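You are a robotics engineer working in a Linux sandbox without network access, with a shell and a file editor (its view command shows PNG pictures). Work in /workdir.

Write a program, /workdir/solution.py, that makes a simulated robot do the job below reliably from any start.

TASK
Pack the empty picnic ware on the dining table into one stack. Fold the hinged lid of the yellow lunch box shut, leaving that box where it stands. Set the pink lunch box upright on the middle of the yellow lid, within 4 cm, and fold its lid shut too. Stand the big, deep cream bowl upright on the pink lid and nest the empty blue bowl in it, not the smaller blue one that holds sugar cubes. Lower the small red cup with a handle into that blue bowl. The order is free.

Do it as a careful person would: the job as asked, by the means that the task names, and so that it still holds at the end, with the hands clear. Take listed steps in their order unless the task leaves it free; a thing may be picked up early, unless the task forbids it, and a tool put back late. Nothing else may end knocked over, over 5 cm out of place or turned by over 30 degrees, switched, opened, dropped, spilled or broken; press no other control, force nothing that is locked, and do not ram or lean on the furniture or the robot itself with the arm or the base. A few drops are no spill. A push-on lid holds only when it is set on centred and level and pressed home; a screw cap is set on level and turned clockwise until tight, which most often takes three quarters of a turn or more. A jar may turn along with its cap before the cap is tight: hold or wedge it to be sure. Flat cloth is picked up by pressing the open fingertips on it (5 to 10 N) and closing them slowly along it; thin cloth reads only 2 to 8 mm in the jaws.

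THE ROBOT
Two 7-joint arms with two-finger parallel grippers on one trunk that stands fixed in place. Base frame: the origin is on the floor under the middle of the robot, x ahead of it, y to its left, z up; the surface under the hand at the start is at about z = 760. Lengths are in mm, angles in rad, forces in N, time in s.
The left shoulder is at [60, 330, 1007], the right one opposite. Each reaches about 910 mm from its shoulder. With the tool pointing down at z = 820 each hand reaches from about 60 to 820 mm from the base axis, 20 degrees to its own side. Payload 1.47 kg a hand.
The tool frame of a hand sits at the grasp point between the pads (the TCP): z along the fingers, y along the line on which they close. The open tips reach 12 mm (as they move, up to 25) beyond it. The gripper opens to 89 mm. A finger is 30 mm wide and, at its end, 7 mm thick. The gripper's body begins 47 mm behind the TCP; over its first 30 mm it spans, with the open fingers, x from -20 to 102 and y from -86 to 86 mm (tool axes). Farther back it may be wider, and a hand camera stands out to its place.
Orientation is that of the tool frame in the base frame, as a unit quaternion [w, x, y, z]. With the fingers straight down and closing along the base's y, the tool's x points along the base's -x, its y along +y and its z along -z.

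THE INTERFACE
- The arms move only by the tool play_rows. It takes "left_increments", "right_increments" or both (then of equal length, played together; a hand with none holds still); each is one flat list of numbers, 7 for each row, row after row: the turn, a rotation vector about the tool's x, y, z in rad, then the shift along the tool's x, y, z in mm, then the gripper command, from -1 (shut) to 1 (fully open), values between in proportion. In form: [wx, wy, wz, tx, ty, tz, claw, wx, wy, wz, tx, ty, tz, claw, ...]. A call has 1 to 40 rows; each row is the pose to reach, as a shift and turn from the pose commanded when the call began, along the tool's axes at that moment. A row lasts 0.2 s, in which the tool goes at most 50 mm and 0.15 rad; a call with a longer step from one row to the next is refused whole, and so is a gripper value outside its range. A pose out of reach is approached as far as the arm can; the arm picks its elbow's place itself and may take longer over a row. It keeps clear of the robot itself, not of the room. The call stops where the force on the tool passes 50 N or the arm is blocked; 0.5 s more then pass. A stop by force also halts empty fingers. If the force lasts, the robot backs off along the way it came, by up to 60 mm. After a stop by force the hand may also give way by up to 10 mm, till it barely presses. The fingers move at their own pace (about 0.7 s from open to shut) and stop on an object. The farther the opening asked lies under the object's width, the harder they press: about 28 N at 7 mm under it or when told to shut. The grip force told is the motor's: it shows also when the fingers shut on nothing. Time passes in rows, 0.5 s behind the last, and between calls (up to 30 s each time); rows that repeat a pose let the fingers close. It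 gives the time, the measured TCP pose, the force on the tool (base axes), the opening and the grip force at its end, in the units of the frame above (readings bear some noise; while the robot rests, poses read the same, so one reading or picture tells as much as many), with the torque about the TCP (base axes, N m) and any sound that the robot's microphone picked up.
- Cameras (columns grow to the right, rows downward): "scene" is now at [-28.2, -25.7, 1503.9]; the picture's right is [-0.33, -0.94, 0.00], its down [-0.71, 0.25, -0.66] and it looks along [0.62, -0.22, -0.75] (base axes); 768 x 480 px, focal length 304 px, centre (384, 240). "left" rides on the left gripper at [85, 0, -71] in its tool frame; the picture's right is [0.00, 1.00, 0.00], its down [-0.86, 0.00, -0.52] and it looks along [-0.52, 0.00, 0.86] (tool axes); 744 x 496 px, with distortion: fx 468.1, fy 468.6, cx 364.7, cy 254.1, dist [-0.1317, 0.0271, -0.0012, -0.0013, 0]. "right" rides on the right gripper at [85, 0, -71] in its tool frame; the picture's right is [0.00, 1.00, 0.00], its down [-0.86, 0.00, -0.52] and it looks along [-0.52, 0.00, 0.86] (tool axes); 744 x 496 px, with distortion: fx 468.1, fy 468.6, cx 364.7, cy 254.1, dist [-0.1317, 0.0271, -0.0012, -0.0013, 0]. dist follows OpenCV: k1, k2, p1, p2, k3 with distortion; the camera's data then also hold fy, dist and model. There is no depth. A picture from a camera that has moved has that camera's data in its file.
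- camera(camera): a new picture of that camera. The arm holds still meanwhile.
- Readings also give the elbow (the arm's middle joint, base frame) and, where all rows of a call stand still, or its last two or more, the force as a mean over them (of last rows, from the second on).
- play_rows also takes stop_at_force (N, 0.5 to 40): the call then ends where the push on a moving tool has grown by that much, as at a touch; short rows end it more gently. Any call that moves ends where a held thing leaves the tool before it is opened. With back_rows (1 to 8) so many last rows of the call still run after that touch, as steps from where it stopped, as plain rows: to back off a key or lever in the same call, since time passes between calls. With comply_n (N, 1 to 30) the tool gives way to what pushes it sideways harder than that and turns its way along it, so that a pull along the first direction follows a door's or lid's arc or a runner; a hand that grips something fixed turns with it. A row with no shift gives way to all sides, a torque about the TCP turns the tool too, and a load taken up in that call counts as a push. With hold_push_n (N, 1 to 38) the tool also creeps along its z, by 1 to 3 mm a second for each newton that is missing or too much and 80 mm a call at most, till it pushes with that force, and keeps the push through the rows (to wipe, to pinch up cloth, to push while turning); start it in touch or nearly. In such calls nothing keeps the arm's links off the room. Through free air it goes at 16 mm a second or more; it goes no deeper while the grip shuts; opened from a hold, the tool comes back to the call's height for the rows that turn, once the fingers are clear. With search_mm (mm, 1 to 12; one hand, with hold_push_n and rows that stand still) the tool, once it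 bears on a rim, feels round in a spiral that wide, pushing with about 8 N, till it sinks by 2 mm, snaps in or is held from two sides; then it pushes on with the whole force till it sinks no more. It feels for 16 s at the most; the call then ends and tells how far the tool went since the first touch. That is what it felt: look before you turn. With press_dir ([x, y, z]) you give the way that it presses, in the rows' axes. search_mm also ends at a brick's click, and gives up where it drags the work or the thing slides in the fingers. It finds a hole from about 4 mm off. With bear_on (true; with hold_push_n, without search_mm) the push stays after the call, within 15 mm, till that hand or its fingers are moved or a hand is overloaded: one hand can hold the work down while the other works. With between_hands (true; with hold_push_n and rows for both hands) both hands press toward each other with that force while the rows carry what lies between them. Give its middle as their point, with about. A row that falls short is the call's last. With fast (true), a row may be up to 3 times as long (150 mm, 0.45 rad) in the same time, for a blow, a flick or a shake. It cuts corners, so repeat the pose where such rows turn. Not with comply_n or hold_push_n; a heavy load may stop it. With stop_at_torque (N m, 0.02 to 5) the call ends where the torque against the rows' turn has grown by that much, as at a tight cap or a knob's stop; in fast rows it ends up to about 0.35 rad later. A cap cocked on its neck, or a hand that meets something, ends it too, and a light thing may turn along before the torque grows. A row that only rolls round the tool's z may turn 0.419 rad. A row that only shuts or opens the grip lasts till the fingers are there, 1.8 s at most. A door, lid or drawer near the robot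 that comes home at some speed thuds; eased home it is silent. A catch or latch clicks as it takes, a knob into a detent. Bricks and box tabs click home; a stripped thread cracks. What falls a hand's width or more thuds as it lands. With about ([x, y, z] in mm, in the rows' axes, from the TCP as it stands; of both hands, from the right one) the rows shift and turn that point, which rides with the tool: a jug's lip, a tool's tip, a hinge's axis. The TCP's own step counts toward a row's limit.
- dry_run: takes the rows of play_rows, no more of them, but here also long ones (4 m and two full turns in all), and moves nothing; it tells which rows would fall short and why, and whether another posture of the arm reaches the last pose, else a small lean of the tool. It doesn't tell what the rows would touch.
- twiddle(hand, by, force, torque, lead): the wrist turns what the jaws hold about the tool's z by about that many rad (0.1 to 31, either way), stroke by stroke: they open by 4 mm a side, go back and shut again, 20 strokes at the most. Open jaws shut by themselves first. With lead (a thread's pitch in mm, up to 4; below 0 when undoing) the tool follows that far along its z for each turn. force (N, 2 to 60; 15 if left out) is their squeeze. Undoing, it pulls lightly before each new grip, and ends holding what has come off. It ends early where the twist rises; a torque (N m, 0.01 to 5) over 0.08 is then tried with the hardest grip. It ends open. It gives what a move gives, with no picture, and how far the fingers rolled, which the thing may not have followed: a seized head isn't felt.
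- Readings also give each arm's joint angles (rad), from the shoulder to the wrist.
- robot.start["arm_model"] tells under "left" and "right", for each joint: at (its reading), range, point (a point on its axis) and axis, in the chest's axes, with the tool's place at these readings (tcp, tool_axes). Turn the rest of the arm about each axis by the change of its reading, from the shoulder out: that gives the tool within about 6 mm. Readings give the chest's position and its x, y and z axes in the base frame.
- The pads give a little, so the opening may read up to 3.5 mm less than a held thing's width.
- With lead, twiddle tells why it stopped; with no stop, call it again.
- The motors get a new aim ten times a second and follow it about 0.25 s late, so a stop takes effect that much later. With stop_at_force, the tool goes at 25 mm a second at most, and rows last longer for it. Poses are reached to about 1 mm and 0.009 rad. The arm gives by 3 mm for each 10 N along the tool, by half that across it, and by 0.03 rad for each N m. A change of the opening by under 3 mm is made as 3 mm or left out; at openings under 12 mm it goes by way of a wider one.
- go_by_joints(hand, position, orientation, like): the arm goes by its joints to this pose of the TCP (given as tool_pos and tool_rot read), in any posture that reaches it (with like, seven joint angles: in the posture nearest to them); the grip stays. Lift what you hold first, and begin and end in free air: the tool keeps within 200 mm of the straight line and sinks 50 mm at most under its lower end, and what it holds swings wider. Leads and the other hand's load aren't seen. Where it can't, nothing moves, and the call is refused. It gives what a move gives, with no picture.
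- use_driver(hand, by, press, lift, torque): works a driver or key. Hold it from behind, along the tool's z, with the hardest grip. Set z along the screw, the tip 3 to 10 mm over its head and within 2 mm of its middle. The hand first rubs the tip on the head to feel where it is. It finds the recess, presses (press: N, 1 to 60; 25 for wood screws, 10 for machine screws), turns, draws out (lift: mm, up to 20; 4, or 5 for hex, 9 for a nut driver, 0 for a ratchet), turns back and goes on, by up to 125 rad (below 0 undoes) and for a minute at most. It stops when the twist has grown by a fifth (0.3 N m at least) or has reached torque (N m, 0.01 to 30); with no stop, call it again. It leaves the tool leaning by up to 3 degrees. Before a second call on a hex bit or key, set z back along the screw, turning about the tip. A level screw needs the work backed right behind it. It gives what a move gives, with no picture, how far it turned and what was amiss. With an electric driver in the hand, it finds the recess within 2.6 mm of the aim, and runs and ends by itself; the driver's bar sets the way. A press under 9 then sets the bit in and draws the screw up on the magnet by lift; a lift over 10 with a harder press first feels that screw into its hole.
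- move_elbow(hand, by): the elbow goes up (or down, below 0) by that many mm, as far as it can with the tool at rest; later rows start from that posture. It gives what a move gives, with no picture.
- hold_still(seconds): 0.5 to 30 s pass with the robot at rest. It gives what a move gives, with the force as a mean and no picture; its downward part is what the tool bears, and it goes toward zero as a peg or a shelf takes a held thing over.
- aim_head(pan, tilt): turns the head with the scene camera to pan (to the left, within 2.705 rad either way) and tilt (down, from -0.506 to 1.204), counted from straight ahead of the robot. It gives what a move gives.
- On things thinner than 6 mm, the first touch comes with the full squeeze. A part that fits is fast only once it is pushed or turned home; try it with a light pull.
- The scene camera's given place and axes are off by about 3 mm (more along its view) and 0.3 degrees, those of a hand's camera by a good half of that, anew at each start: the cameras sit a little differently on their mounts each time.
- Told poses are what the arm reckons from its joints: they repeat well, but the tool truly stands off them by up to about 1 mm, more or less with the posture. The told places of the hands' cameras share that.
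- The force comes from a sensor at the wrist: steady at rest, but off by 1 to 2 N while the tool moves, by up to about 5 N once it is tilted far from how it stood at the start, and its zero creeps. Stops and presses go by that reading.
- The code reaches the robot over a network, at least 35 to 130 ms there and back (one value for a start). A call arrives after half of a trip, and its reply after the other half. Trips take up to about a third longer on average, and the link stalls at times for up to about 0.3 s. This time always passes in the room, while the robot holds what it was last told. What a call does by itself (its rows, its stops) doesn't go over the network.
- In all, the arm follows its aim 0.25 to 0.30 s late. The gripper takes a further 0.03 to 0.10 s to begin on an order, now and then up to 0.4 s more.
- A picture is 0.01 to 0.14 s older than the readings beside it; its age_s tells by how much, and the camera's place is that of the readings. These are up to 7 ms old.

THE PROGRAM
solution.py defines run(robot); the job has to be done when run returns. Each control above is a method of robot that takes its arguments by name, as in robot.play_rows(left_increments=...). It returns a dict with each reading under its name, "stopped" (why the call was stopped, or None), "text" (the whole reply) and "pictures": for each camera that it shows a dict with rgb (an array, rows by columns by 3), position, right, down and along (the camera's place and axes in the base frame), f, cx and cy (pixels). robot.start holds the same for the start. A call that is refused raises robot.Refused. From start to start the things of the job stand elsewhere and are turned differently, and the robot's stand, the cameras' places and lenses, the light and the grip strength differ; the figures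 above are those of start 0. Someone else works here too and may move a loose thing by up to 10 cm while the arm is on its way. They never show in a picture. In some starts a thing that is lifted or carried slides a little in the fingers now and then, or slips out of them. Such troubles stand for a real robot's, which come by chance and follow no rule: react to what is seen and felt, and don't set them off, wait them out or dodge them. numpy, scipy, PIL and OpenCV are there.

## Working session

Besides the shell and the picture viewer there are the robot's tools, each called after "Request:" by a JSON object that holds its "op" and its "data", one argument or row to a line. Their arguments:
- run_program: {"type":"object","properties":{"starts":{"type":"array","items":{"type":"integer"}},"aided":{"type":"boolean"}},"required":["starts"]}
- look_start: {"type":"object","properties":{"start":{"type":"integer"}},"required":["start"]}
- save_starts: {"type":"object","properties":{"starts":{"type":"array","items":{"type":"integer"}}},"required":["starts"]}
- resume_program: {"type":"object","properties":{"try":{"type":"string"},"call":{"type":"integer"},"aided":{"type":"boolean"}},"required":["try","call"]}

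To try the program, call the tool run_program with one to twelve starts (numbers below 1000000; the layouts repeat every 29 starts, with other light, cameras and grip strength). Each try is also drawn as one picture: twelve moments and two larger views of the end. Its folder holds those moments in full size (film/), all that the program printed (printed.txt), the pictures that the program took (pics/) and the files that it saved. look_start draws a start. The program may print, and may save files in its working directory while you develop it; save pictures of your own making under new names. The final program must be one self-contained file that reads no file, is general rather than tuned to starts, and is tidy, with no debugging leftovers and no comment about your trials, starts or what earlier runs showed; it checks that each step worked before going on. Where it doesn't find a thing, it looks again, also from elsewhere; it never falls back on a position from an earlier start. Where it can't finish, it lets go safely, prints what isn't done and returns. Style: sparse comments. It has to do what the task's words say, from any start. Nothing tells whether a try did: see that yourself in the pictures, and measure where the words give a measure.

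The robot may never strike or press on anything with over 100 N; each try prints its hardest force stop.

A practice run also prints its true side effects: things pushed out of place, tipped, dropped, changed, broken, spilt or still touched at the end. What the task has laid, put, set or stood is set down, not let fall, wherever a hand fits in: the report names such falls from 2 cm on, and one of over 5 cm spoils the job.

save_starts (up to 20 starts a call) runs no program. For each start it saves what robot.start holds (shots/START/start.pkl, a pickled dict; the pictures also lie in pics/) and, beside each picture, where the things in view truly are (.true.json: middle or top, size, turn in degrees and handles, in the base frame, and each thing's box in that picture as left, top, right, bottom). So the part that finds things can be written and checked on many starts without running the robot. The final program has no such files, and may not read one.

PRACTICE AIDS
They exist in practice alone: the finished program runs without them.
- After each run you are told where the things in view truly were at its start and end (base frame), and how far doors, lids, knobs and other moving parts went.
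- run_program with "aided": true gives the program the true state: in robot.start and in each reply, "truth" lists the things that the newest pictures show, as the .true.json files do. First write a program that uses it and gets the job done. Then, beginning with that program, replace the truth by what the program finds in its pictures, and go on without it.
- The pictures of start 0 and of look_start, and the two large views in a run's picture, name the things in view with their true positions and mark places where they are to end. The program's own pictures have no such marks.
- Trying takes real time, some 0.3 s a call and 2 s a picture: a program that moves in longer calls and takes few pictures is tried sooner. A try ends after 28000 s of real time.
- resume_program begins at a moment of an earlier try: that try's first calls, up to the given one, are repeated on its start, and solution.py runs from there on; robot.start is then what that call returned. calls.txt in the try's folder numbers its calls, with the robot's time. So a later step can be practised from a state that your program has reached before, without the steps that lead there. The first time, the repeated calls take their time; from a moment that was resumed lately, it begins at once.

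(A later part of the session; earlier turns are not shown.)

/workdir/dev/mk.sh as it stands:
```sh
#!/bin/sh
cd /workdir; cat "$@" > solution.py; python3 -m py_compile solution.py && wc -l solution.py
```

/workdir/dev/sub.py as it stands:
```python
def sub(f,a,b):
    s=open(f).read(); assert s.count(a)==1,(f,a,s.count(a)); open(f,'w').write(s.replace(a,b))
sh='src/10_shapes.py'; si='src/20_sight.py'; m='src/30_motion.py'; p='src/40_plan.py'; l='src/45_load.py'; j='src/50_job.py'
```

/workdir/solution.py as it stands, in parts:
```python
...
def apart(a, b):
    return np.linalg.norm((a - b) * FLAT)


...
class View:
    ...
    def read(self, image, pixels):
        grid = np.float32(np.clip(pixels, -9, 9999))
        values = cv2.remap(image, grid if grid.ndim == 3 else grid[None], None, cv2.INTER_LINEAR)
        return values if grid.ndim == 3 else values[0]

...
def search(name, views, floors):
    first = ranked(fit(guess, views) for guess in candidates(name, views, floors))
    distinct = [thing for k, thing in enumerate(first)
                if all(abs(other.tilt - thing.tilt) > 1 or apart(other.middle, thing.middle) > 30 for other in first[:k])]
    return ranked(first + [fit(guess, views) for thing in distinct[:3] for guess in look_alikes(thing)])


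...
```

```bash
cd /workdir && cat src/50_job.py
```

```text
# ---------------------------------------------------------------- the job

SURE = {"yellow": 0.72, "pink": 0.72, "cream": 0.72, "blue": 0.75, "cup": 0.66}
LIKELY = {"yellow": 0.45, "pink": 0.45, "cream": 0.45, "blue": 0.62, "cup": 0.45}
FAIR = {name: (SURE[name] + LIKELY[name]) / 2 for name in STACK}
LOOKOUTS = ((260, -60), (-260, 60), (60, -100), (-60, 100), (420, -150), (-420, 150))
TRIES = 8


def shift_between(a, b):
    """How far the body of a thing lies from where it was."""
    if a.name in BOWLS:
        return np.linalg.norm(a.at - b.at) + 80 * np.linalg.norm(a.T[:3, 2] - b.T[:3, 2])
    body = PARTS[a.name][0].points
    return np.linalg.norm(apply(a.T, body) - apply(b.T, body), axis=1).max() + 100 * (abs(a.lid - b.lid) > rad(15))


class Job:
    def __init__(self, robot):
        self.rig = Rig(robot)
        self.hands = self.rig.hands
        self.things = {}
        self.mistaken = []
        self.latched = set()
        self.set_aside = set()
        self.overview = []

    def others(self, name):
        return [thing for thing in self.things.values() if thing.name != name]

    def below(self, name):
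        return STACK[STACK.index(name) - 1]

    # Looking

    def recognise(self, name, views):
        known = self.things.get(name)
        earlier = [thing for thing in self.others(name) if STACK.index(thing.name) < STACK.index(name)]
        in_line = [thing for thing in self.others(name) if known and apart(thing.at, known.at) < 60]
        on_top = [thing for thing in in_line if thing not in earlier and thing.stands_over(known)]
        around = [thing for thing in earlier if thing.name in BOWLS and (thing in in_line or thing.at[2] > TABLE + 30)]
        views = [view.past(on_top, around) for view in views]
        found = [fit(known, views)] if known else []
        if not found or found[0].match < SURE[name] or known.upside_down:
            uncovered = [thing for thing in earlier if not any(other.stands_over(thing) for other in earlier)]
            floors = [(seat(thing), 120 if thing.name in BOXES else 50) for thing in uncovered
                      if seat(thing)[2] > TABLE + 30]
            found = ranked(found + search(name, views, [(TABLE * Z, 900)] + floors))
        found = [thing for thing in found if name in BOXES
                 or all(box.distance(thing.middle[None]) > 0 for box in earlier if box.name in BOXES)]
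        found = [thing for thing in found if thing.match > SURE[name]
                 or all(other.name != name or apart(other.at, thing.at) > 40 for other in self.mistaken)]
        if found and not on_top:
            askew = fit(found[0], views, LOOSE, 14)
            found = [askew] if askew.match > found[0].match + 0.1 else found
        return found[0] if found and found[0].match > LIKELY[name] else None

    def survey(self):
        """Looks at all things. What still bears a box or a bowl in its middle is where it was."""
        with suppress(Trouble):
            self.park()
        self.overview = [self.rig.look(camera) for camera in ("scene", "left", "right")]
        for name, above in (("blue", None), ("cream", "blue"), ("pink", "cream"), ("yellow", "pink"), ("cup", None)):
            if not (above and self.is_stacked(above)):
                self.note(name, self.recognise(name, self.overview))

    def note(self, name, thing):
        self.things.pop(name, None)
        if thing:
            self.things[name] = thing
            if thing.lid > rad(15):
                self.latched.discard(name)

    def match(self, name):
        return self.things[name].match if name in self.things else 0.0

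    def need(self, *names):
        """Looks from other places for things that the survey didn't show well."""
        for name in names:
            for y, turn in LOOKOUTS:
                if self.match(name) < FAIR[name]:
                    hand = self.hands[y < 0]
                    self.park(but=hand)
                    self.travel(hand, pose([470, y, 1170], rot(rad(turn) * Z) @ DOWN))
                    found = self.recognise(name, [self.rig.look(hand.name), self.rig.look("scene")])
                    if found and found.match > self.match(name):
                        self.note(name, found)
            if name not in self.things:
                raise Trouble(f"{name} is not to be seen")

    def unmoved(self, name, hand):
        """Looks again from close by."""
        before = self.things[name]
        views = [self.rig.look(hand.name)]
        now = fit(before, views)
        if now.match < SURE[name]:
            now = self.recognise(name, views + [self.rig.look("scene")])
        stayed = now and shift_between(before, now) < 14
        if not now or stayed and now.match < FAIR[name]:
            self.mistaken.append(self.things.pop(name))
            raise Trouble(f"{name} isn't where it seemed to be")
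        self.note(name, now)
        return stayed

    # Moving about

    def travel(self, hand, target):
        stop = hand.move(*best_route(hand, target, self.others(None)), step=34, turn=0.13)
        if stop or np.linalg.norm(hand.T[:3, 3] - target[:3, 3]) > 8:
            hand.mishaps.append(target)
            raise Trouble(f"the {hand.name} hand didn't get through: {stop or 'out of reach'}")

    def park(self, but=None):
        for hand in self.hands:
            if hand is not but and np.abs(hand.T - hand.rest).max() > 5:
                self.travel(hand, hand.rest)
                hand.unwind()

    def feel(self, hand, target, force=4.0, step=5):
        """Goes toward the target till something is touched. Gives the distance that is left."""
        hand.move(target, step=step, stop_at_force=force)
        return np.linalg.norm(hand.T[:3, 3] - target[:3, 3])

    # Lids

    def shut(self, name):
        self.need(name)
        for _ in range(4):
            hand, aside, facing = best_sweep(self.hands, self.things[name], self.others(name))
            self.park(but=hand)
            hand.opening = 0
            self.travel(hand, backed(lid_sweep(self.things[name], aside, facing)[0], 70))
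            if self.unmoved(name, hand):
                break
        else:
            raise Trouble(f"{name} doesn't keep its place")
        clicks = self.rig.clicks
        *sweep, over_catch = lid_sweep(self.things[name], aside, facing)
        if sweep and (self.feel(hand, sweep[0], step=8) > 5 or hand.move(*sweep[1:], step=15)):
            hand.move(backed(hand.T, 70))
            raise Trouble(f"something is in the way of the {name} lid")
        self.feel(hand, over_catch, 6)
        self.feel(hand, backed(over_catch, -28), 3, 3)
        for force in (10, 17, 24, 31, 38):
            if self.rig.clicks == clicks:
                self.rig.call("play_rows", **hand.rows([hand.T] * 8), hold_push_n=force)
        self.things[name] = replace(self.things[name], lid=0.0)
        hand.move(backed(over_catch, 30), step=15)
        if self.rig.clicks > clicks:
            self.latched.add(name)

    # Carrying

    def plan(self, name, support):
        """Where the thing is hard to stack from its place, it goes to a spare one first, with no support."""
        thing, others = self.things[name], self.others(name)
        spots = bare_spots(thing, others, self.overview)
        again = name in self.set_aside
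        ways = [(goals(name, self.things[support]), support, 0),
                (upright_places(thing, spots), None, 30 if thing.lying else TOO_COSTLY if again else 60)]
        if thing.lying:
            places = list(lying_places(self.hands, thing, spots, others, self.overview))
            ways.append((places, None, TOO_COSTLY if again else 80))
        plans = [plan for hand in self.hands for plan in transfers(hand, thing, ways, others, self.overview)]
        for _, hand, grasp, place, onto in sorted(plans, key=lambda plan: plan[0]):
            pick, put = thing.T @ grasp.T, lowered(name, place @ grasp.T, place)
            if hand.reaches(backed(pick, HOVER), pick, shifted(pick, 80 * Z), shifted(put, 90 * Z), put):
                return hand, grasp, place, onto
        raise Trouble(f"no hand can take {name}")

    def reach_for(self, name, support):
        for _ in range(5):
            plan = self.plan(name, support)
            hand, grasp, *_ = plan
            self.park(but=hand)
            hand.opening = grasp.opening
            self.travel(hand, backed(self.things[name].T @ grasp.T, HOVER))
            if self.unmoved(name, hand):
                hand.move(backed(self.things[name].T @ grasp.T, 45), step=15)
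                if self.unmoved(name, hand):
                    return plan
                hand.move(backed(hand.T, HOVER - 45), step=20)
        raise Trouble(f"{name} doesn't keep its place")

    def take(self, name, hand, grasp):
        thing = self.things[name]
        pick = thing.T @ grasp.T
        hand.move(backed(pick, 42), step=8)
        hand.tare()
        if self.feel(hand, pick) < 5:
            hand.grip(0)
            if grasp.widths[0] < hand.gap < grasp.widths[1]:
                return Load(hand, thing, grasp)
        hand.mishaps.append(pick)
        self.let_go(hand, grasp.opening)
        raise Trouble(f"the fingers got no hold of {name}")

    def let_go(self, hand, opening):
        """Opens and backs off. What comes along on the fingers is put down again."""
        down = hand.T
        for wider in (0, 8, 16):
            hand.grip(opening + wider)
            hand.move(backed(down, 40), step=6)
            if hand.burden < 1.6:
                break
            self.feel(hand, down)
        hand.move(backed(down, 85), step=15)

    def watch(self, load, place, support):
        """Looks at the load, and at its support once that is near. Gives the place, moved along with the support."""
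        if load.gone:
            raise Trouble(f"{load.name} slipped out")
        views = load.look()
        if not support or apart(load.in_room.at, place[:3, 3]) > 220:
            return place
        before = self.things[support]
        now = fit(before, views, reach=12)
        if now.match < 0.4:
            now = self.recognise(support, views)
        if not now or now.match < 0.6 or support in BOXES and shift_between(before, now) < 18:
            return place
        self.things[support] = now
        return shifted(place, now.at - before.at) if support in BOWLS else now.T @ np.linalg.inv(before.T) @ place

    def over(self, load, place):
        """The tool's pose at which the load hangs just clear of all that stands at the place."""
        tops = [thing.points()[:, 2].max() for thing in self.others(load.name) if apart(thing.at, place[:3, 3]) < 60]
        bottom = replace(load.in_tool, T=place).points()[:, 2].min()
        return shifted(load.seated(place), (max(tops + [bottom]) + 40 - bottom) * Z)

    def bring(self, load, place, support=None, turn_back=False):
        """Carries the load over the place, leg by leg."""
        hand = load.hand
        for _ in range(8):
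            place = self.watch(load, place, support)
            target = self.over(load, place)
            if apart(load.in_room.at, place[:3, 3]) < 30 and abs(hand.T[2, 3] - target[2, 3]) < 30:
                return place
            if load.loose and turn_back:
                raise Trouble(f"{load.name} slid in the fingers")
            route = best_route(hand, target, self.others(load.name), load.in_tool)
            poses = hand.path(route, 22, 0.09)
            leg = poses if len(poses) < 13 else poses[:-8][:18]
            stop = hand.move(*leg, step=30, turn=0.13)
            if not load.gone and (stop or np.linalg.norm(hand.T[:3, 3] - leg[-1][:3, 3]) > 10):
                raise Trouble(f"{load.name} didn't get through: {stop or 'out of reach'}")
            turn_back = turn_back and apart(load.in_room.at, place[:3, 3]) > 220
        raise Trouble(f"{load.name} didn't get to its place")

    def set_down(self, load, place, support):
        hand = load.hand
        for last in (False, False, True):
            target = load.seated(place)
            above = shifted(target, (self.over(load, place)[2, 3] - target[2, 3]) * Z)
            hand.move(above, step=8, turn=0.05)
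            early = self.feel(hand, shifted(target, -25 * Z), 3.5, 4) - 25
            if load.gone:
                raise Trouble(f"{load.name} slipped out")
            if early < 12 or last:
                break
            hand.move(above, step=10)
            place = self.watch(load, place, support)
        self.things[load.name] = replace(load.in_tool, T=place)

    def put_back(self, load, origin):
        hand, pick = load.hand, origin @ load.grasp.T
        if apart(hand.T[:3, 3], pick[:3, 3]) > 10:
            with suppress(Trouble):
                self.bring(load, origin)
        if not load.gone:
            self.feel(hand, shifted(hand.T, (pick[2, 3] - 5 - hand.T[2, 3]) * Z))

    def push_home(self, name):
        """Slides a shut box, with all that it bears, toward the middle of its support."""
        ways = pushes(self.hands, self.things[name], seat(self.things[self.below(name)]), self.others(name))
        for _, hand, above, before, after in sorted(ways, key=lambda way: way[0])[:12]:
            with suppress(Trouble):
                if hand.reaches(*best_route(hand, above, self.others(None)), before, after):
                    break
        else:
            raise Trouble(f"no hand can push {name}")
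        self.park(but=hand)
        hand.opening = 0
        self.travel(hand, above)
        if self.feel(hand, before, step=8) < 5:
            self.feel(hand, after, 12)
            hand.move(before, step=10)
        else:
            hand.mishaps.append(before)
        hand.move(above, step=15)

    def stack(self, name):
        self.need(self.below(name), name)
        if self.is_shut(name) and self.is_stacked(name, 100):
            return self.push_home(name)
        hand, grasp, place, support = self.reach_for(name, self.below(name))
        origin = self.things[name].T
        load = self.take(name, hand, grasp)
        try:
            hand.move(shifted(hand.T, 32 * Z), step=8)
            self.set_down(load, self.bring(load, place, support, turn_back=True), support)
            if not support:
                self.set_aside.add(name)
        except Trouble:
            self.put_back(load, origin)
            raise
        finally:
            self.let_go(hand, grasp.release)

    # The whole

    def is_shut(self, name):
        return name in self.latched and name in self.things

    def is_stacked(self, name, leeway=0):
        thing, support = self.things.get(name), self.things.get(self.below(name))
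        if not thing or not support:
            return False
        off, high, tilt = {"pink": (22, 10, 6), "cream": (25, 10, 8), "blue": (22, 16, 15), "cup": (35, 18, 30)}[name]
        error = thing.at - seat(support)
        return np.linalg.norm(error[:2]) < off + leeway and abs(error[2]) < high and thing.tilt < rad(tilt)

    def may_stay(self, name):
        """What is shut or bears a load isn't taken up again for standing a little off the middle."""
        laden = name in self.things and any(other.stands_over(self.things[name]) for other in self.others(name))
        return self.is_stacked(name, 10 if self.is_shut(name) else 40 * laden)

    def steps(self):
        return [("shut the yellow lid", self.is_shut, self.shut, "yellow"),
                ("set the pink box on the yellow one", self.may_stay, self.stack, "pink"),
                ("shut the pink lid", self.is_shut, self.shut, "pink"),
                ("stand the cream bowl on the pink lid", self.may_stay, self.stack, "cream"),
                ("nest the blue bowl in the cream one", self.may_stay, self.stack, "blue"),
                ("lower the cup into the blue bowl", self.may_stay, self.stack, "cup")]

    def undone(self):
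        return [(words, action, name) for words, done, action, name in self.steps() if not done(name)]

    def work(self):
        self.rig.call("aim_head", pan=0.05, tilt=0.95)
        tried = []
        while True:
            self.survey()
            if not self.undone():
                return
            words, action, name = self.undone()[0]
            if tried.count(words) >= TRIES:
                return
            tried.append(words)
            try:
                action(name)
            except Trouble as trouble:
                print(f"{words}: {trouble}")


def run(robot):
    job = Job(robot)
    try:
        job.work()
    except Trouble as trouble:
        print(trouble)
    left = [words for words, _, _ in job.undone()]
    print("Not done: " + "; ".join(left) if left else "Done.")
```

```bash
cd /workdir && dev/mk.sh src/*.py && grep -n "open(\|pickle\|truth" solution.py; awk 'length>120{print FILENAME": "FNR": "length}' solution.py; python3 -m pyflakes solution.py 2>&1 | head; md5sum solution.py; rm -rf src_v6; cp -r src src_v6
```

```text
1400 solution.py
solution.py: 537: 122
python3.13: No module named pyflakes
c119471aaa2d6fba9037a5c9fdf94554  solution.py
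```

```bash
cd /workdir && python3 - <<'E'
exec(open('dev/sub.py').read())
sub(si,'''    distinct = [thing for k, thing in enumerate(first)
                if all(abs(other.tilt - thing.tilt) > 1 or apart(other.middle, thing.middle) > 30 for other in first[:k])]
''','''    distinct = [thing for k, thing in enumerate(first) if all(
        abs(other.tilt - thing.tilt) > 1 or apart(other.middle, thing.middle) > 30 for other in first[:k])]
''')
E
dev/mk.sh src/*.py; awk 'length>120{print FILENAME": "FNR": "length}' solution.py; md5sum solution.py; grep -n -B3 "^# ------" solution.py | head -60
python3 - <<'E'
import ast,re
s=open('/workdir/solution.py').read()
t=ast.parse(s)
names=set()
for n in ast.walk(t):
    if isinstance(n,(ast.FunctionDef,ast.ClassDef)): names.add(n.name)
for n in t.body:
    if isinstance(n,ast.Assign):
        for x in ast.walk(n.targets[0]):
            if isinstance(x,ast.Name): names.add(x.id)
    if isinstance(n,(ast.Import,ast.ImportFrom)):
        for a in n.names: names.add(a.asname or a.name)
print([n for n in names if len(re.findall(r'\b'+re.escape(n)+r'\b',s))<2])
E
```

```text
1400 solution.py
737b7c4a372ed326de81106b8aa7ec46  solution.py
16-rad = np.radians
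17-
18-
19:# ---------------------------------------------------------------- geometry
--
88-    return np.stack(np.meshgrid(*axes), -1).reshape(-1, 3)
89-
90-
91:# ---------------------------------------------------------------- the ware
--
194-        return replace(self, T=shifted(self.T, (height - self.points()[:, 2].min()) * Z))
195-
196-
197:# ---------------------------------------------------------------- the gripper
--
218-            block((76, 108), (-14, 14), (-98, -62), step)]
219-
220-
221:# ---------------------------------------------------------------- seeing
--
538-    return ranked(first + [fit(guess, views) for thing in distinct[:3] for guess in look_alikes(thing)])
539-
540-
541:# ---------------------------------------------------------------- moving
--
686-        return self.view(camera, self.gains[camera])
687-
688-
689:# ---------------------------------------------------------------- planning
--
979-            if cost < TOO_COSTLY:
980-                yield cost, hand, *poses
981-
982:# ---------------------------------------------------------------- a thing in a hand
--
1035-        return lowered(self.name, place @ np.linalg.inv(self.in_tool.T), place)
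1036-
1037-
1038:# ---------------------------------------------------------------- the job
['__post_init__']
```

```bash
cd /workdir && echo "" >> src/40_plan.py && dev/mk.sh src/*.py && sed -n 976,986p solution.py && md5sum solution.py
```

```text
1401 solution.py
            room = min(clearance(arm_points(hand, T, 0), others) for T in (*np.linspace(above, before, 4), touch))
            cost = crowding(room) + crowding(box.distance(arm_points(hand, touch, 0, fingers=False)), 12)
            cost += max(strain(hand, T) for T in poses) + misgiving(hand, poses) + abs(sideways)
            if cost < TOO_COSTLY:
                yield cost, hand, *poses


# ---------------------------------------------------------------- a thing in a hand

class Load:
    def __init__(self, hand, thing, grasp):
bfcde1f57ed5f59e474632a29a509e09  solution.py
```

Request:
{"op": "run_program", "data": {
  "starts": [106,107,108,109,110,111,112,113,114,115,116,117]
}}

```text
start 106: the program ran to its end; ended at 234 s after 140 calls; force stops 0; side effects: none; picture: runs/035_start106/film.png
truly, at the start (base frame, mm): lunch box lid middle [328.0, -150.0, 870.0], turned to 105.0 degrees (shut 0.0, open 105.0); lunch box middle [353.0, 120.0, 781.0], turned 122.0 degrees; second lunch box lid middle [258.0, 61.0, 870.0], turned to 105.0 degrees (shut 0.0, open 105.0); mixing bowl middle [646.0, -229.0, 795.0], turned -91.0 degrees; soup bowl middle [715.0, 42.0, 791.0], turned -3.0 degrees; coffee cup middle [709.0, 199.0, 788.0], turned 173.0 degrees; lunch box middle [440.0, -150.0, 781.0], turned 90.0 degrees
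truly, at the end (base frame, mm): lunch box lid middle [443.0, -150.0, 827.0], turned to -0.0 degrees (shut 0.0, open 105.0); lunch box middle [442.0, -147.0, 856.0], turned 91.0 degrees; second lunch box lid middle [444.0, -147.0, 901.0], turned to -0.0 degrees (shut 0.0, open 105.0); mixing bowl middle [443.0, -148.0, 944.0], turned -89.0 degrees; soup bowl middle [439.0, -150.0, 944.0], turned 13.0 degrees; coffee cup middle [432.0, -147.0, 947.0], turned 160.0 degrees; nutcracker lever middle [630.0, 579.0, 939.0], turned to 0.0 degrees (shut 0.0, open 60.0)
truly, parts that move: lunch box lid turns from 0 (shut) to 105 (open) degrees: 105 at the start, -0 to 105 on the way, -0 at the end; second lunch box lid turns from 0 (shut) to 105 (open) degrees: 105 at the start, -0 to 105 on the way, -0 at the end; nutcracker lever turns from 0 (shut) to 60 (open) degrees: 0 at the start, 0 to 0 on the way, 0 at the end; music box lid turns from 0 (shut) to 100 (open) degrees: -0 at the start, -0 to -0 on the way, -0 at the end; coffee mill crank turns from 0 (shut) to 360 (open) degrees: 0 at the start, 0 to 0 on the way, 0 at the end; music box crank turns from 0 (shut) to 360 (open) degrees: 0 at the start, 0 to 0 on the way, 0 at the end; soda stand head slides from 0 (shut) to 150 (open) mm: 0 at the start, 0 to 0 on the way, 0 at the end
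Done.

start 107: the program ran to its end; ended at 281 s after 161 calls; force stops 0; side effects: none; picture: runs/035_start107/film.png
truly, at the start (base frame, mm): lunch box lid middle [378.0, -200.0, 870.0], turned to 105.0 degrees (shut 0.0, open 105.0); lunch box middle [492.0, 203.0, 781.0], turned -163.0 degrees; second lunch box lid middle [524.0, 96.0, 870.0], turned to 105.0 degrees (shut 0.0, open 105.0); mixing bowl middle [689.0, -291.0, 795.0], turned 106.0 degrees; soup bowl middle [758.0, 9.0, 791.0], turned 97.0 degrees; coffee cup middle [710.0, 242.0, 788.0], turned -15.0 degrees
truly, at the end (base frame, mm): lunch box lid middle [492.0, -201.0, 827.0], turned to -0.0 degrees (shut 0.0, open 105.0); lunch box middle [488.0, -196.0, 856.0], turned 90.0 degrees; second lunch box lid middle [490.0, -196.0, 901.0], turned to -0.0 degrees (shut 0.0, open 105.0); mixing bowl middle [487.0, -195.0, 944.0], turned 106.0 degrees; soup bowl middle [486.0, -195.0, 944.0], turned 95.0 degrees; coffee cup middle [490.0, -201.0, 947.0], turned -39.0 degrees; nutcracker lever middle [680.0, 529.0, 939.0], turned to 0.0 degrees (shut 0.0, open 60.0)
truly, parts that move: lunch box lid turns from 0 (shut) to 105 (open) degrees: 105 at the start, -0 to 105 on the way, -0 at the end; second lunch box lid turns from 0 (shut) to 105 (open) degrees: 105 at the start, -0 to 105 on the way, -0 at the end; nutcracker lever turns from 0 (shut) to 60 (open) degrees: 0 at the start, 0 to 0 on the way, 0 at the end; music box lid turns from 0 (shut) to 100 (open) degrees: -0 at the start, -0 to -0 on the way, -0 at the end; coffee mill crank turns from 0 (shut) to 360 (open) degrees: 0 at the start, 0 to 0 on the way, 0 at the end; music box crank turns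 from 0 (shut) to 360 (open) degrees: 0 at the start, 0 to 0 on the way, 0 at the end; soda stand head slides from 0 (shut) to 150 (open) mm: 0 at the start, 0 to 0 on the way, 0 at the end; soda siphon stand gas button slides from 0 (shut) to 6 (open) mm: -0 at the start, -0 to -0 on the way, -0 at the end
set the pink box on the yellow one: pink slipped out
Done.

start 108: the program ran to its end; ended at 252 s after 152 calls; force stops 0; side effects: none; picture: runs/035_start108/film.png
truly, at the start (base frame, mm): lunch box lid middle [278.0, -100.0, 870.0], turned to 105.0 degrees (shut 0.0, open 105.0); lunch box middle [373.0, 269.0, 781.0], turned 89.0 degrees; second lunch box lid middle [261.0, 271.0, 870.0], turned to 105.0 degrees (shut 0.0, open 105.0); mixing bowl middle [579.0, -232.0, 795.0], turned -170.0 degrees; soup bowl middle [647.0, 116.0, 791.0], turned 60.0 degrees; coffee cup middle [515.0, 315.0, 788.0], turned -127.0 degrees; lunch box middle [390.0, -100.0, 781.0], turned 90.0 degrees
truly, at the end (base frame, mm): lunch box lid middle [393.0, -100.0, 827.0], turned to -0.0 degrees (shut 0.0, open 105.0); lunch box middle [388.0, -102.0, 856.0], turned 90.0 degrees; second lunch box lid middle [391.0, -102.0, 901.0], turned to -0.0 degrees (shut 0.0, open 105.0); mixing bowl middle [386.0, -105.0, 944.0], turned -136.0 degrees; soup bowl middle [382.0, -104.0, 944.0], turned 43.0 degrees; coffee cup middle [373.0, -104.0, 947.0], turned 178.0 degrees; nutcracker lever middle [580.0, 628.0, 939.0], turned to 0.0 degrees (shut 0.0, open 60.0); music box lid middle [568.0, -430.0, 840.0], turned to -0.0 degrees (shut 0.0, open 100.0)
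truly, parts that move: lunch box lid turns from 0 (shut) to 105 (open) degrees: 105 at the start, -0 to 105 on the way, -0 at the end; second lunch box lid turns from 0 (shut) to 105 (open) degrees: 105 at the start, -0 to 105 on the way, -0 at the end; nutcracker lever turns from 0 (shut) to 60 (open) degrees: 0 at the start, 0 to 0 on the way, 0 at the end; music box lid turns from 0 (shut) to 100 (open) degrees: -0 at the start, -0 to -0 on the way, -0 at the end; coffee mill crank turns from 0 (shut) to 360 (open) degrees: 0 at the start, 0 to 0 on the way, 0 at the end; music box crank turns from 0 (shut) to 360 (open) degrees: 0 at the start, 0 to 0 on the way, 0 at the end; soda stand head slides from 0 (shut) to 150 (open) mm: 0 at the start, 0 to 0 on the way, 0 at the end; soda siphon stand gas button slides from 0 (shut) to 6 (open) mm: -0 at the start, -0 to -0 on the way, -0 at the end
Done.

start 109: the program ran to its end; ended at 236 s after 140 calls; force stops 0; side effects: none; picture: runs/035_start109/film.png
truly, at the start (base frame, mm): lunch box lid middle [328.0, -150.0, 870.0], turned to 105.0 degrees (shut 0.0, open 105.0); lunch box middle [350.0, 316.0, 781.0], turned 107.0 degrees; second lunch box lid middle [243.0, 284.0, 870.0], turned to 105.0 degrees (shut 0.0, open 105.0); mixing bowl middle [628.0, -209.0, 795.0], turned 174.0 degrees; soup bowl middle [727.0, 40.0, 791.0], turned -79.0 degrees; coffee cup middle [697.0, 243.0, 788.0], turned -32.0 degrees
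truly, at the end (base frame, mm): lunch box lid middle [443.0, -150.0, 827.0], turned to -0.0 degrees (shut 0.0, open 105.0); lunch box middle [439.0, -153.0, 856.0], turned 90.0 degrees; second lunch box lid middle [442.0, -153.0, 901.0], turned to -0.0 degrees (shut 0.0, open 105.0); mixing bowl middle [437.0, -156.0, 944.0], turned 172.0 degrees; soup bowl middle [434.0, -158.0, 944.0], turned -55.0 degrees; coffee cup middle [438.0, -165.0, 947.0], turned -60.0 degrees; nutcracker lever middle [630.0, 579.0, 939.0], turned to 0.0 degrees (shut 0.0, open 60.0)
truly, parts that move: lunch box lid turns from 0 (shut) to 105 (open) degrees: 105 at the start, -0 to 105 on the way, -0 at the end; second lunch box lid turns from 0 (shut) to 105 (open) degrees: 105 at the start, -0 to 105 on the way, -0 at the end; nutcracker lever turns from 0 (shut) to 60 (open) degrees: 0 at the start, 0 to 0 on the way, 0 at the end; music box lid turns from 0 (shut) to 100 (open) degrees: -0 at the start, -0 to -0 on the way, -0 at the end; coffee mill crank turns from 0 (shut) to 360 (open) degrees: 0 at the start, 0 to 0 on the way, 0 at the end; music box crank turns from 0 (shut) to 360 (open) degrees: 0 at the start, 0 to 0 on the way, 0 at the end; soda stand head slides from 0 (shut) to 150 (open) mm: 0 at the start, 0 to 0 on the way, 0 at the end
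Done.

start 110: the program ran to its end; ended at 281 s after 160 calls; force stops 0; side effects: none; picture: runs/035_start110/film.png
truly, at the start (base frame, mm): lunch box lid middle [278.0, -150.0, 870.0], turned to 105.0 degrees (shut 0.0, open 105.0); lunch box middle [344.0, 98.0, 781.0], turned 88.0 degrees; second lunch box lid middle [232.0, 102.0, 870.0], turned to 105.0 degrees (shut 0.0, open 105.0); mixing bowl middle [572.0, -199.0, 795.0], turned -5.0 degrees; soup bowl middle [575.0, 59.0, 791.0], turned 32.0 degrees; coffee cup middle [795.0, 373.0, 788.0], turned 15.0 degrees; lunch box middle [390.0, -150.0, 781.0], turned 90.0 degrees
truly, at the end (base frame, mm): lunch box lid middle [393.0, -150.0, 827.0], turned to -0.0 degrees (shut 0.0, open 105.0); lunch box middle [389.0, -148.0, 856.0], turned 90.0 degrees; second lunch box lid middle [392.0, -148.0, 901.0], turned to -0.0 degrees (shut 0.0, open 105.0); mixing bowl middle [394.0, -152.0, 944.0], turned 18.0 degrees; soup bowl middle [392.0, -152.0, 944.0], turned 55.0 degrees; coffee cup middle [397.0, -157.0, 947.0], turned -40.0 degrees; nutcracker lever middle [580.0, 579.0, 939.0], turned to 0.0 degrees (shut 0.0, open 60.0); music box lid middle [568.0, -480.0, 840.0], turned to -0.0 degrees (shut 0.0, open 100.0)
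truly, parts that move: lunch box lid turns from 0 (shut) to 105 (open) degrees: 105 at the start, -0 to 105 on the way, -0 at the end; second lunch box lid turns from 0 (shut) to 105 (open) degrees: 105 at the start, 0 to 105 on the way, -0 at the end; nutcracker lever turns from 0 (shut) to 60 (open) degrees: 0 at the start, 0 to 0 on the way, 0 at the end; music box lid turns from 0 (shut) to 100 (open) degrees: -0 at the start, -0 to -0 on the way, -0 at the end; coffee mill crank turns from 0 (shut) to 360 (open) degrees: 0 at the start, 0 to 0 on the way, 0 at the end; music box crank turns from 0 (shut) to 360 (open) degrees: 0 at the start, 0 to 0 on the way, 0 at the end; soda stand head slides from 0 (shut) to 150 (open) mm: 0 at the start, 0 to 0 on the way, 0 at the end
set the pink box on the yellow one: pink slipped out
Done.

start 111: the program ran to its end; ended at 252 s after 141 calls; force stops 0; side effects: none; picture: runs/035_start111/film.png
truly, at the start (base frame, mm): lunch box lid middle [328.0, -150.0, 870.0], turned to 105.0 degrees (shut 0.0, open 105.0); lunch box middle [326.0, 102.0, 781.0], turned 77.0 degrees; second lunch box lid middle [217.0, 128.0, 870.0], turned to 105.0 degrees (shut 0.0, open 105.0); mixing bowl middle [641.0, -230.0, 795.0], turned -121.0 degrees; soup bowl middle [646.0, 100.0, 791.0], turned -55.0 degrees; coffee cup middle [772.0, 353.0, 788.0], turned 7.0 degrees; lunch box middle [440.0, -150.0, 781.0], turned 90.0 degrees
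truly, at the end (base frame, mm): lunch box lid middle [443.0, -150.0, 827.0], turned to -0.0 degrees (shut 0.0, open 105.0); lunch box middle [440.0, -154.0, 856.0], turned 90.0 degrees; second lunch box lid middle [443.0, -154.0, 901.0], turned to -0.0 degrees (shut 0.0, open 105.0); mixing bowl middle [439.0, -160.0, 944.0], turned -120.0 degrees; soup bowl middle [438.0, -161.0, 944.0], turned -46.0 degrees; coffee cup middle [444.0, -166.0, 947.0], turned -40.0 degrees; nutcracker lever middle [630.0, 578.0, 939.0], turned to 0.0 degrees (shut 0.0, open 60.0)
truly, parts that move: lunch box lid turns from 0 (shut) to 105 (open) degrees: 105 at the start, -0 to 105 on the way, -0 at the end; second lunch box lid turns from 0 (shut) to 105 (open) degrees: 105 at the start, -0 to 105 on the way, -0 at the end; nutcracker lever turns from 0 (shut) to 60 (open) degrees: 0 at the start, 0 to 0 on the way, 0 at the end; music box lid turns from 0 (shut) to 100 (open) degrees: -0 at the start, -0 to -0 on the way, -0 at the end; coffee mill crank turns from 0 (shut) to 360 (open) degrees: 0 at the start, 0 to 0 on the way, 0 at the end; music box crank turns from 0 (shut) to 360 (open) degrees: 0 at the start, 0 to 0 on the way, 0 at the end; soda stand head slides from 0 (shut) to 150 (open) mm: 0 at the start, 0 to 0 on the way, 0 at the end
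Done.

start 112: the program ran to its end; ended at 250 s after 140 calls; force stops 0; side effects: none; picture: runs/035_start112/film.png
truly, at the start (base frame, mm): lunch box lid middle [278.0, -150.0, 870.0], turned to 105.0 degrees (shut 0.0, open 105.0); lunch box middle [298.0, 217.0, 781.0], turned 73.0 degrees; second lunch box lid middle [191.0, 249.0, 870.0], turned to 105.0 degrees (shut 0.0, open 105.0); mixing bowl middle [578.0, -244.0, 795.0], turned -163.0 degrees; soup bowl middle [628.0, 80.0, 791.0], turned -23.0 degrees; coffee cup middle [472.0, 331.0, 788.0], turned 169.0 degrees; lunch box middle [390.0, -150.0, 781.0], turned 90.0 degrees
truly, at the end (base frame, mm): lunch box lid middle [393.0, -150.0, 827.0], turned to -0.0 degrees (shut 0.0, open 105.0); lunch box middle [390.0, -150.0, 856.0], turned 90.0 degrees; second lunch box lid middle [393.0, -150.0, 901.0], turned to -0.0 degrees (shut 0.0, open 105.0); mixing bowl middle [389.0, -149.0, 944.0], turned 154.0 degrees; soup bowl middle [386.0, -152.0, 944.0], turned 0.0 degrees; coffee cup middle [378.0, -149.0, 947.0], turned 161.0 degrees; nutcracker lever middle [580.0, 579.0, 939.0], turned to 0.0 degrees (shut 0.0, open 60.0); music box lid middle [568.0, -480.0, 840.0], turned to -0.0 degrees (shut 0.0, open 100.0)
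truly, parts that move: lunch box lid turns from 0 (shut) to 105 (open) degrees: 105 at the start, -0 to 105 on the way, -0 at the end; second lunch box lid turns from 0 (shut) to 105 (open) degrees: 105 at the start, -0 to 105 on the way, -0 at the end; nutcracker lever turns from 0 (shut) to 60 (open) degrees: 0 at the start, 0 to 0 on the way, 0 at the end; music box lid turns from 0 (shut) to 100 (open) degrees: -0 at the start, -0 to -0 on the way, -0 at the end; coffee mill crank turns from 0 (shut) to 360 (open) degrees: 0 at the start, 0 to 0 on the way, 0 at the end; music box crank turns from 0 (shut) to 360 (open) degrees: 0 at the start, 0 to 0 on the way, 0 at the end; soda stand head slides from 0 (shut) to 150 (open) mm: 0 at the start, 0 to 0 on the way, 0 at the end; soda siphon stand gas button slides from 0 (shut) to 6 (open) mm: -0 at the start, -0 to -0 on the way, -0 at the end
Done.

start 113: the program ran to its end; ended at 252 s after 141 calls; force stops 0; side effects: none; picture: runs/035_start113/film.png
truly, at the start (base frame, mm): lunch box lid middle [328.0, -200.0, 870.0], turned to 105.0 degrees (shut 0.0, open 105.0); lunch box middle [399.0, 95.0, 781.0], turned 85.0 degrees; second lunch box lid middle [288.0, 105.0, 870.0], turned to 105.0 degrees (shut 0.0, open 105.0); mixing bowl middle [658.0, -209.0, 795.0], turned -7.0 degrees; soup bowl middle [711.0, 37.0, 791.0], turned -1.0 degrees; coffee cup middle [698.0, 183.0, 788.0], turned 40.0 degrees; lunch box middle [440.0, -200.0, 781.0], turned 90.0 degrees
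truly, at the end (base frame, mm): lunch box lid middle [443.0, -200.0, 827.0], turned to -0.0 degrees (shut 0.0, open 105.0); lunch box middle [437.0, -195.0, 856.0], turned 91.0 degrees; second lunch box lid middle [439.0, -195.0, 901.0], turned to -0.0 degrees (shut 0.0, open 105.0); mixing bowl middle [435.0, -194.0, 944.0], turned 32.0 degrees; soup bowl middle [432.0, -197.0, 944.0], turned 8.0 degrees; coffee cup middle [439.0, -202.0, 947.0], turned -39.0 degrees; nutcracker lever middle [630.0, 529.0, 939.0], turned to 0.0 degrees (shut 0.0, open 60.0)
truly, parts that move: lunch box lid turns from 0 (shut) to 105 (open) degrees: 105 at the start, -0 to 105 on the way, -0 at the end; second lunch box lid turns from 0 (shut) to 105 (open) degrees: 105 at the start, -0 to 105 on the way, -0 at the end; nutcracker lever turns from 0 (shut) to 60 (open) degrees: 0 at the start, 0 to 0 on the way, 0 at the end; music box lid turns from 0 (shut) to 100 (open) degrees: -0 at the start, -0 to -0 on the way, -0 at the end; coffee mill crank turns from 0 (shut) to 360 (open) degrees: 0 at the start, 0 to 0 on the way, 0 at the end; soda stand head slides from 0 (shut) to 150 (open) mm: 0 at the start, 0 to 0 on the way, 0 at the end; soda siphon stand gas button slides from 0 (shut) to 6 (open) mm: -0 at the start, -0 to -0 on the way, -0 at the end; music box crank turns from 0 (shut) to 360 (open) degrees: 0 at the start, 0 to 0 on the way, 0 at the end
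Done.

start 114: the program ran to its end; ended at 246 s after 140 calls; force stops 0; side effects: none; picture: runs/035_start114/film.png
truly, at the start (base frame, mm): lunch box lid middle [328.0, -150.0, 870.0], turned to 105.0 degrees (shut 0.0, open 105.0); lunch box middle [338.0, 142.0, 781.0], turned -140.0 degrees; second lunch box lid middle [410.0, 56.0, 870.0], turned to 105.0 degrees (shut 0.0, open 105.0); mixing bowl middle [655.0, -150.0, 795.0], turned 77.0 degrees; soup bowl middle [653.0, 65.0, 791.0], turned 74.0 degrees; coffee cup middle [602.0, 260.0, 788.0], turned 23.0 degrees
truly, at the end (base frame, mm): lunch box lid middle [442.0, -150.0, 827.0], turned to -0.0 degrees (shut 0.0, open 105.0); lunch box middle [442.0, -149.0, 856.0], turned 90.0 degrees; second lunch box lid middle [445.0, -149.0, 901.0], turned to -0.0 degrees (shut 0.0, open 105.0); mixing bowl middle [440.0, -151.0, 944.0], turned 55.0 degrees; soup bowl middle [439.0, -152.0, 944.0], turned 97.0 degrees; coffee cup middle [444.0, -157.0, 947.0], turned -19.0 degrees; nutcracker lever middle [630.0, 578.0, 939.0], turned to 0.0 degrees (shut 0.0, open 60.0)
truly, parts that move: lunch box lid turns from 0 (shut) to 105 (open) degrees: 105 at the start, -0 to 105 on the way, -0 at the end; second lunch box lid turns from 0 (shut) to 105 (open) degrees: 105 at the start, -0 to 105 on the way, -0 at the end; nutcracker lever turns from 0 (shut) to 60 (open) degrees: 0 at the start, 0 to 0 on the way, 0 at the end; music box lid turns from 0 (shut) to 100 (open) degrees: -0 at the start, -0 to -0 on the way, -0 at the end; coffee mill crank turns from 0 (shut) to 360 (open) degrees: 0 at the start, 0 to 0 on the way, 0 at the end; music box crank turns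 from 0 (shut) to 360 (open) degrees: 0 at the start, 0 to 0 on the way, 0 at the end; soda stand head slides from 0 (shut) to 150 (open) mm: 0 at the start, 0 to 0 on the way, 0 at the end; soda siphon stand gas button slides from 0 (shut) to 6 (open) mm: -0 at the start, -0 to -0 on the way, -0 at the end
Done.

start 115: the program ran to its end; ended at 247 s after 140 calls; force stops 0; side effects: none; picture: runs/035_start115/film.png
truly, at the start (base frame, mm): lunch box lid middle [328.0, -200.0, 870.0], turned to 105.0 degrees (shut 0.0, open 105.0); lunch box middle [378.0, 258.0, 781.0], turned -13.0 degrees; second lunch box lid middle [404.0, 367.0, 870.0], turned to 105.0 degrees (shut 0.0, open 105.0); mixing bowl middle [628.0, -291.0, 795.0], turned 79.0 degrees; soup bowl middle [638.0, 14.0, 791.0], turned 129.0 degrees; coffee cup middle [833.0, 284.0, 788.0], turned 179.0 degrees; lunch box middle [440.0, -200.0, 781.0], turned 90.0 degrees
truly, at the end (base frame, mm): lunch box lid middle [443.0, -200.0, 827.0], turned to -0.0 degrees (shut 0.0, open 105.0); lunch box middle [444.0, -194.0, 856.0], turned 90.0 degrees; second lunch box lid middle [447.0, -194.0, 901.0], turned to -0.0 degrees (shut 0.0, open 105.0); mixing bowl middle [444.0, -196.0, 944.0], turned 79.0 degrees; soup bowl middle [440.0, -196.0, 944.0], turned 149.0 degrees; coffee cup middle [434.0, -192.0, 947.0], turned 143.0 degrees; nutcracker lever middle [630.0, 529.0, 939.0], turned to 0.0 degrees (shut 0.0, open 60.0)
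truly, parts that move: lunch box lid turns from 0 (shut) to 105 (open) degrees: 105 at the start, -0 to 105 on the way, -0 at the end; second lunch box lid turns from 0 (shut) to 105 (open) degrees: 105 at the start, -0 to 105 on the way, -0 at the end; nutcracker lever turns from 0 (shut) to 60 (open) degrees: 0 at the start, 0 to 0 on the way, 0 at the end; music box lid turns from 0 (shut) to 100 (open) degrees: -0 at the start, -0 to -0 on the way, -0 at the end; coffee mill crank turns from 0 (shut) to 360 (open) degrees: 0 at the start, 0 to 0 on the way, 0 at the end; music box crank turns from 0 (shut) to 360 (open) degrees: 0 at the start, 0 to 0 on the way, 0 at the end; soda stand head slides from 0 (shut) to 150 (open) mm: 0 at the start, 0 to 0 on the way, 0 at the end; soda siphon stand gas button slides from 0 (shut) to 6 (open) mm: -0 at the start, -0 to -0 on the way, -0 at the end
Done.

start 116: the program ran to its end; ended at 242 s after 141 calls; force stops 0; side effects: none; picture: runs/035_start116/film.png
truly, at the start (base frame, mm): lunch box lid middle [378.0, -200.0, 870.0], turned to 105.0 degrees (shut 0.0, open 105.0); lunch box middle [396.0, 32.0, 781.0], turned -176.0 degrees; second lunch box lid middle [404.0, -76.0, 872.0], turned to 102.5 degrees (shut 0.0, open 105.0); mixing bowl middle [696.0, -302.0, 795.0], turned 3.0 degrees; soup bowl middle [699.0, 16.0, 791.0], turned -53.0 degrees; coffee cup middle [753.0, 194.0, 788.0], turned 63.0 degrees
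truly, at the end (base frame, mm): lunch box lid middle [493.0, -200.0, 827.0], turned to -0.0 degrees (shut 0.0, open 105.0); lunch box middle [492.0, -194.0, 856.0], turned 90.0 degrees; second lunch box lid middle [494.0, -194.0, 901.0], turned to -0.0 degrees (shut 0.0, open 105.0); mixing bowl middle [489.0, -194.0, 944.0], turned 2.0 degrees; soup bowl middle [484.0, -195.0, 944.0], turned -51.0 degrees; coffee cup middle [493.0, -196.0, 947.0], turned -21.0 degrees; nutcracker lever middle [680.0, 529.0, 939.0], turned to 0.0 degrees (shut 0.0, open 60.0)
truly, parts that move: lunch box lid turns from 0 (shut) to 105 (open) degrees: 105 at the start, -0 to 105 on the way, -0 at the end; second lunch box lid turns from 0 (shut) to 105 (open) degrees: 102.5 at the start, -0 to 105 on the way, -0 at the end; nutcracker lever turns from 0 (shut) to 60 (open) degrees: 0 at the start, 0 to 0 on the way, 0 at the end; music box lid turns from 0 (shut) to 100 (open) degrees: -0 at the start, -0 to -0 on the way, -0 at the end; coffee mill crank turns from 0 (shut) to 360 (open) degrees: 0 at the start, 0 to 0 on the way, 0 at the end; music box crank turns from 0 (shut) to 360 (open) degrees: 0 at the start, 0 to 0 on the way, 0 at the end; metronome weight slides from 0 (shut) to 90 (open) mm: 45 at the start, 45 to 45 on the way, 45 at the end; soda stand head slides from 0 (shut) to 150 (open) mm: 0 at the start, 0 to 0 on the way, 0 at the end
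Done.

start 117: the program ran to its end; ended at 298 s after 163 calls; force stops 0; side effects: none; picture: runs/035_start117/film.png
truly, at the start (base frame, mm): lunch box lid middle [278.0, -200.0, 870.0], turned to 105.0 degrees (shut 0.0, open 105.0); lunch box middle [305.0, 287.0, 781.0], turned 157.0 degrees; second lunch box lid middle [261.0, 184.0, 870.0], turned to 105.0 degrees (shut 0.0, open 105.0); mixing bowl middle [575.0, -165.0, 795.0], turned 171.0 degrees; soup bowl middle [571.0, 37.0, 791.0], turned 97.0 degrees; coffee cup middle [578.0, 251.0, 788.0], turned 93.0 degrees
truly, at the end (base frame, mm): lunch box lid middle [392.0, -200.0, 827.0], turned to -0.0 degrees (shut 0.0, open 105.0); lunch box middle [389.0, -199.0, 856.0], turned 89.0 degrees; second lunch box lid middle [392.0, -199.0, 901.0], turned to -0.0 degrees (shut 0.0, open 105.0); mixing bowl middle [389.0, -201.0, 944.0], turned 169.0 degrees; soup bowl middle [387.0, -203.0, 944.0], turned 118.0 degrees; coffee cup middle [384.0, -197.0, 947.0], turned 119.0 degrees; nutcracker lever middle [580.0, 528.0, 939.0], turned to 0.0 degrees (shut 0.0, open 60.0); music box lid middle [568.0, -530.0, 840.0], turned to -0.0 degrees (shut 0.0, open 100.0)
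truly, parts that move: lunch box lid turns from 0 (shut) to 105 (open) degrees: 105 at the start, -0 to 105 on the way, -0 at the end; second lunch box lid turns from 0 (shut) to 105 (open) degrees: 105 at the start, -0 to 105 on the way, -0 at the end; nutcracker lever turns from 0 (shut) to 60 (open) degrees: 0 at the start, 0 to 0 on the way, 0 at the end; music box lid turns from 0 (shut) to 100 (open) degrees: -0 at the start, -0 to -0 on the way, -0 at the end; coffee mill crank turns from 0 (shut) to 360 (open) degrees: 0 at the start, 0 to 0 on the way, 0 at the end; music box crank turns from 0 (shut) to 360 (open) degrees: 0 at the start, 0 to 0 on the way, 0 at the end; soda stand head slides from 0 (shut) to 150 (open) mm: 0 at the start, 0 to 0 on the way, 0 at the end; soda siphon stand gas button slides from 0 (shut) to 6 (open) mm: -0 at the start, -0 to -0 on the way, -0 at the end
set the pink box on the yellow one: pink slipped out
Done.
```

View /workdir/runs/035_start107/film.png

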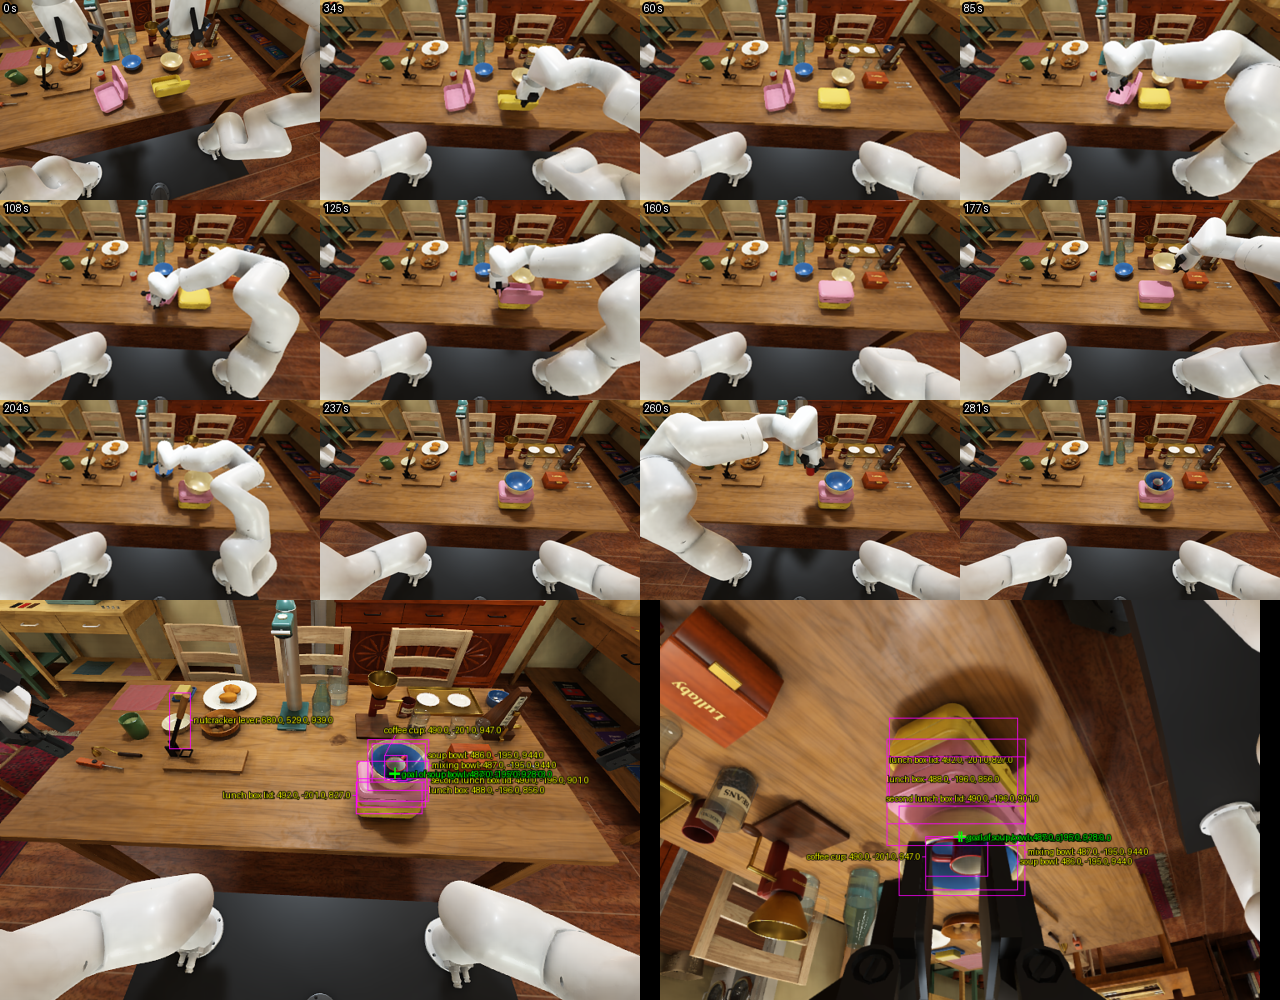

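```bash
cd /workdir; ls runs/035_start107 runs/035_start107/pics | head -40; for s in 107 110 117; do echo == $s; sed -n 20,48p runs/035_start$s/calls.txt | cut -c1-200; done
```

```text
runs/035_start107:
calls.txt
film
film.png
pics
printed.txt
solution.py

runs/035_start107/pics:
000_left.json
000_left.png
000_right.json
000_right.png
000_scene.json
000_scene.png
008_scene.json
008_scene.png
009_left.json
009_left.png
010_right.json
010_right.png
013_right.json
013_right.png
027_scene.json
027_scene.png
028_left.json
028_left.png
029_right.json
029_right.png
033_right.json
033_right.png
035_right.json
035_right.png
041_right.json
041_right.png
042_scene.json
042_scene.png
050_scene.json
050_scene.png
051_left.json
== 107
20 60.0 s camera
21 60.2 s camera
22 60.4 s camera
23 61.1 s dry_run
24 70.0 s play_rows
25 70.1 s camera
26 71.8 s play_rows
27 72.0 s camera
28 72.9 s play_rows
29 75.4 s play_rows
30 76.6 s play_rows
31 78.3 s play_rows
32 78.4 s camera
33 78.6 s camera
34 82.3 s play_rows
35 83.4 s play_rows
36 85.5 s play_rows
37 86.9 s play_rows
38 93.0 s play_rows
39 93.1 s camera
40 93.2 s camera
41 93.4 s camera
42 95.1 s dry_run
43 102.6 s play_rows
44 102.7 s camera
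45 104.4 s play_rows
46 104.6 s camera
47 105.5 s play_rows
48 108.0 s play_rows
== 110
20 60.4 s camera
21 60.5 s camera
22 60.7 s camera
23 61.4 s dry_run
24 69.1 s play_rows
25 69.2 s camera
26 71.1 s play_rows
27 71.2 s camera
28 72.2 s play_rows
29 75.5 s play_rows
30 76.7 s play_rows
31 79.2 s play_rows
32 79.3 s camera
33 79.4 s camera
34 80.9 s play_rows
35 82.2 s play_rows
36 84.2 s play_rows
37 85.6 s play_rows
38 91.3 s play_rows
39 91.4 s camera
40 91.6 s camera
41 91.7 s camera
42 92.3 s dry_run
43 98.9 s play_rows
44 99.0 s camera
45 101.5 s play_rows
46 101.7 s camera
47 102.5 s play_rows
48 105.8 s play_rows
== 117
20 61.7 s camera
21 61.9 s camera
22 62.6 s dry_run
23 70.5 s play_rows
24 70.7 s camera
25 72.4 s play_rows
26 72.5 s camera
27 73.5 s play_rows
28 75.9 s play_rows
29 77.2 s play_rows
30 78.9 s play_rows
31 80.0 s play_rows
32 82.1 s play_rows
33 83.5 s play_rows
34 91.0 s play_rows
35 91.1 s camera
36 91.3 s camera
37 91.5 s camera
38 92.1 s dry_run
39 99.8 s play_rows
40 100.0 s camera
41 101.7 s play_rows
42 101.8 s camera
43 102.8 s play_rows
44 105.2 s play_rows
45 106.5 s play_rows
46 108.2 s play_rows
47 108.3 s camera
48 108.5 s camera
```

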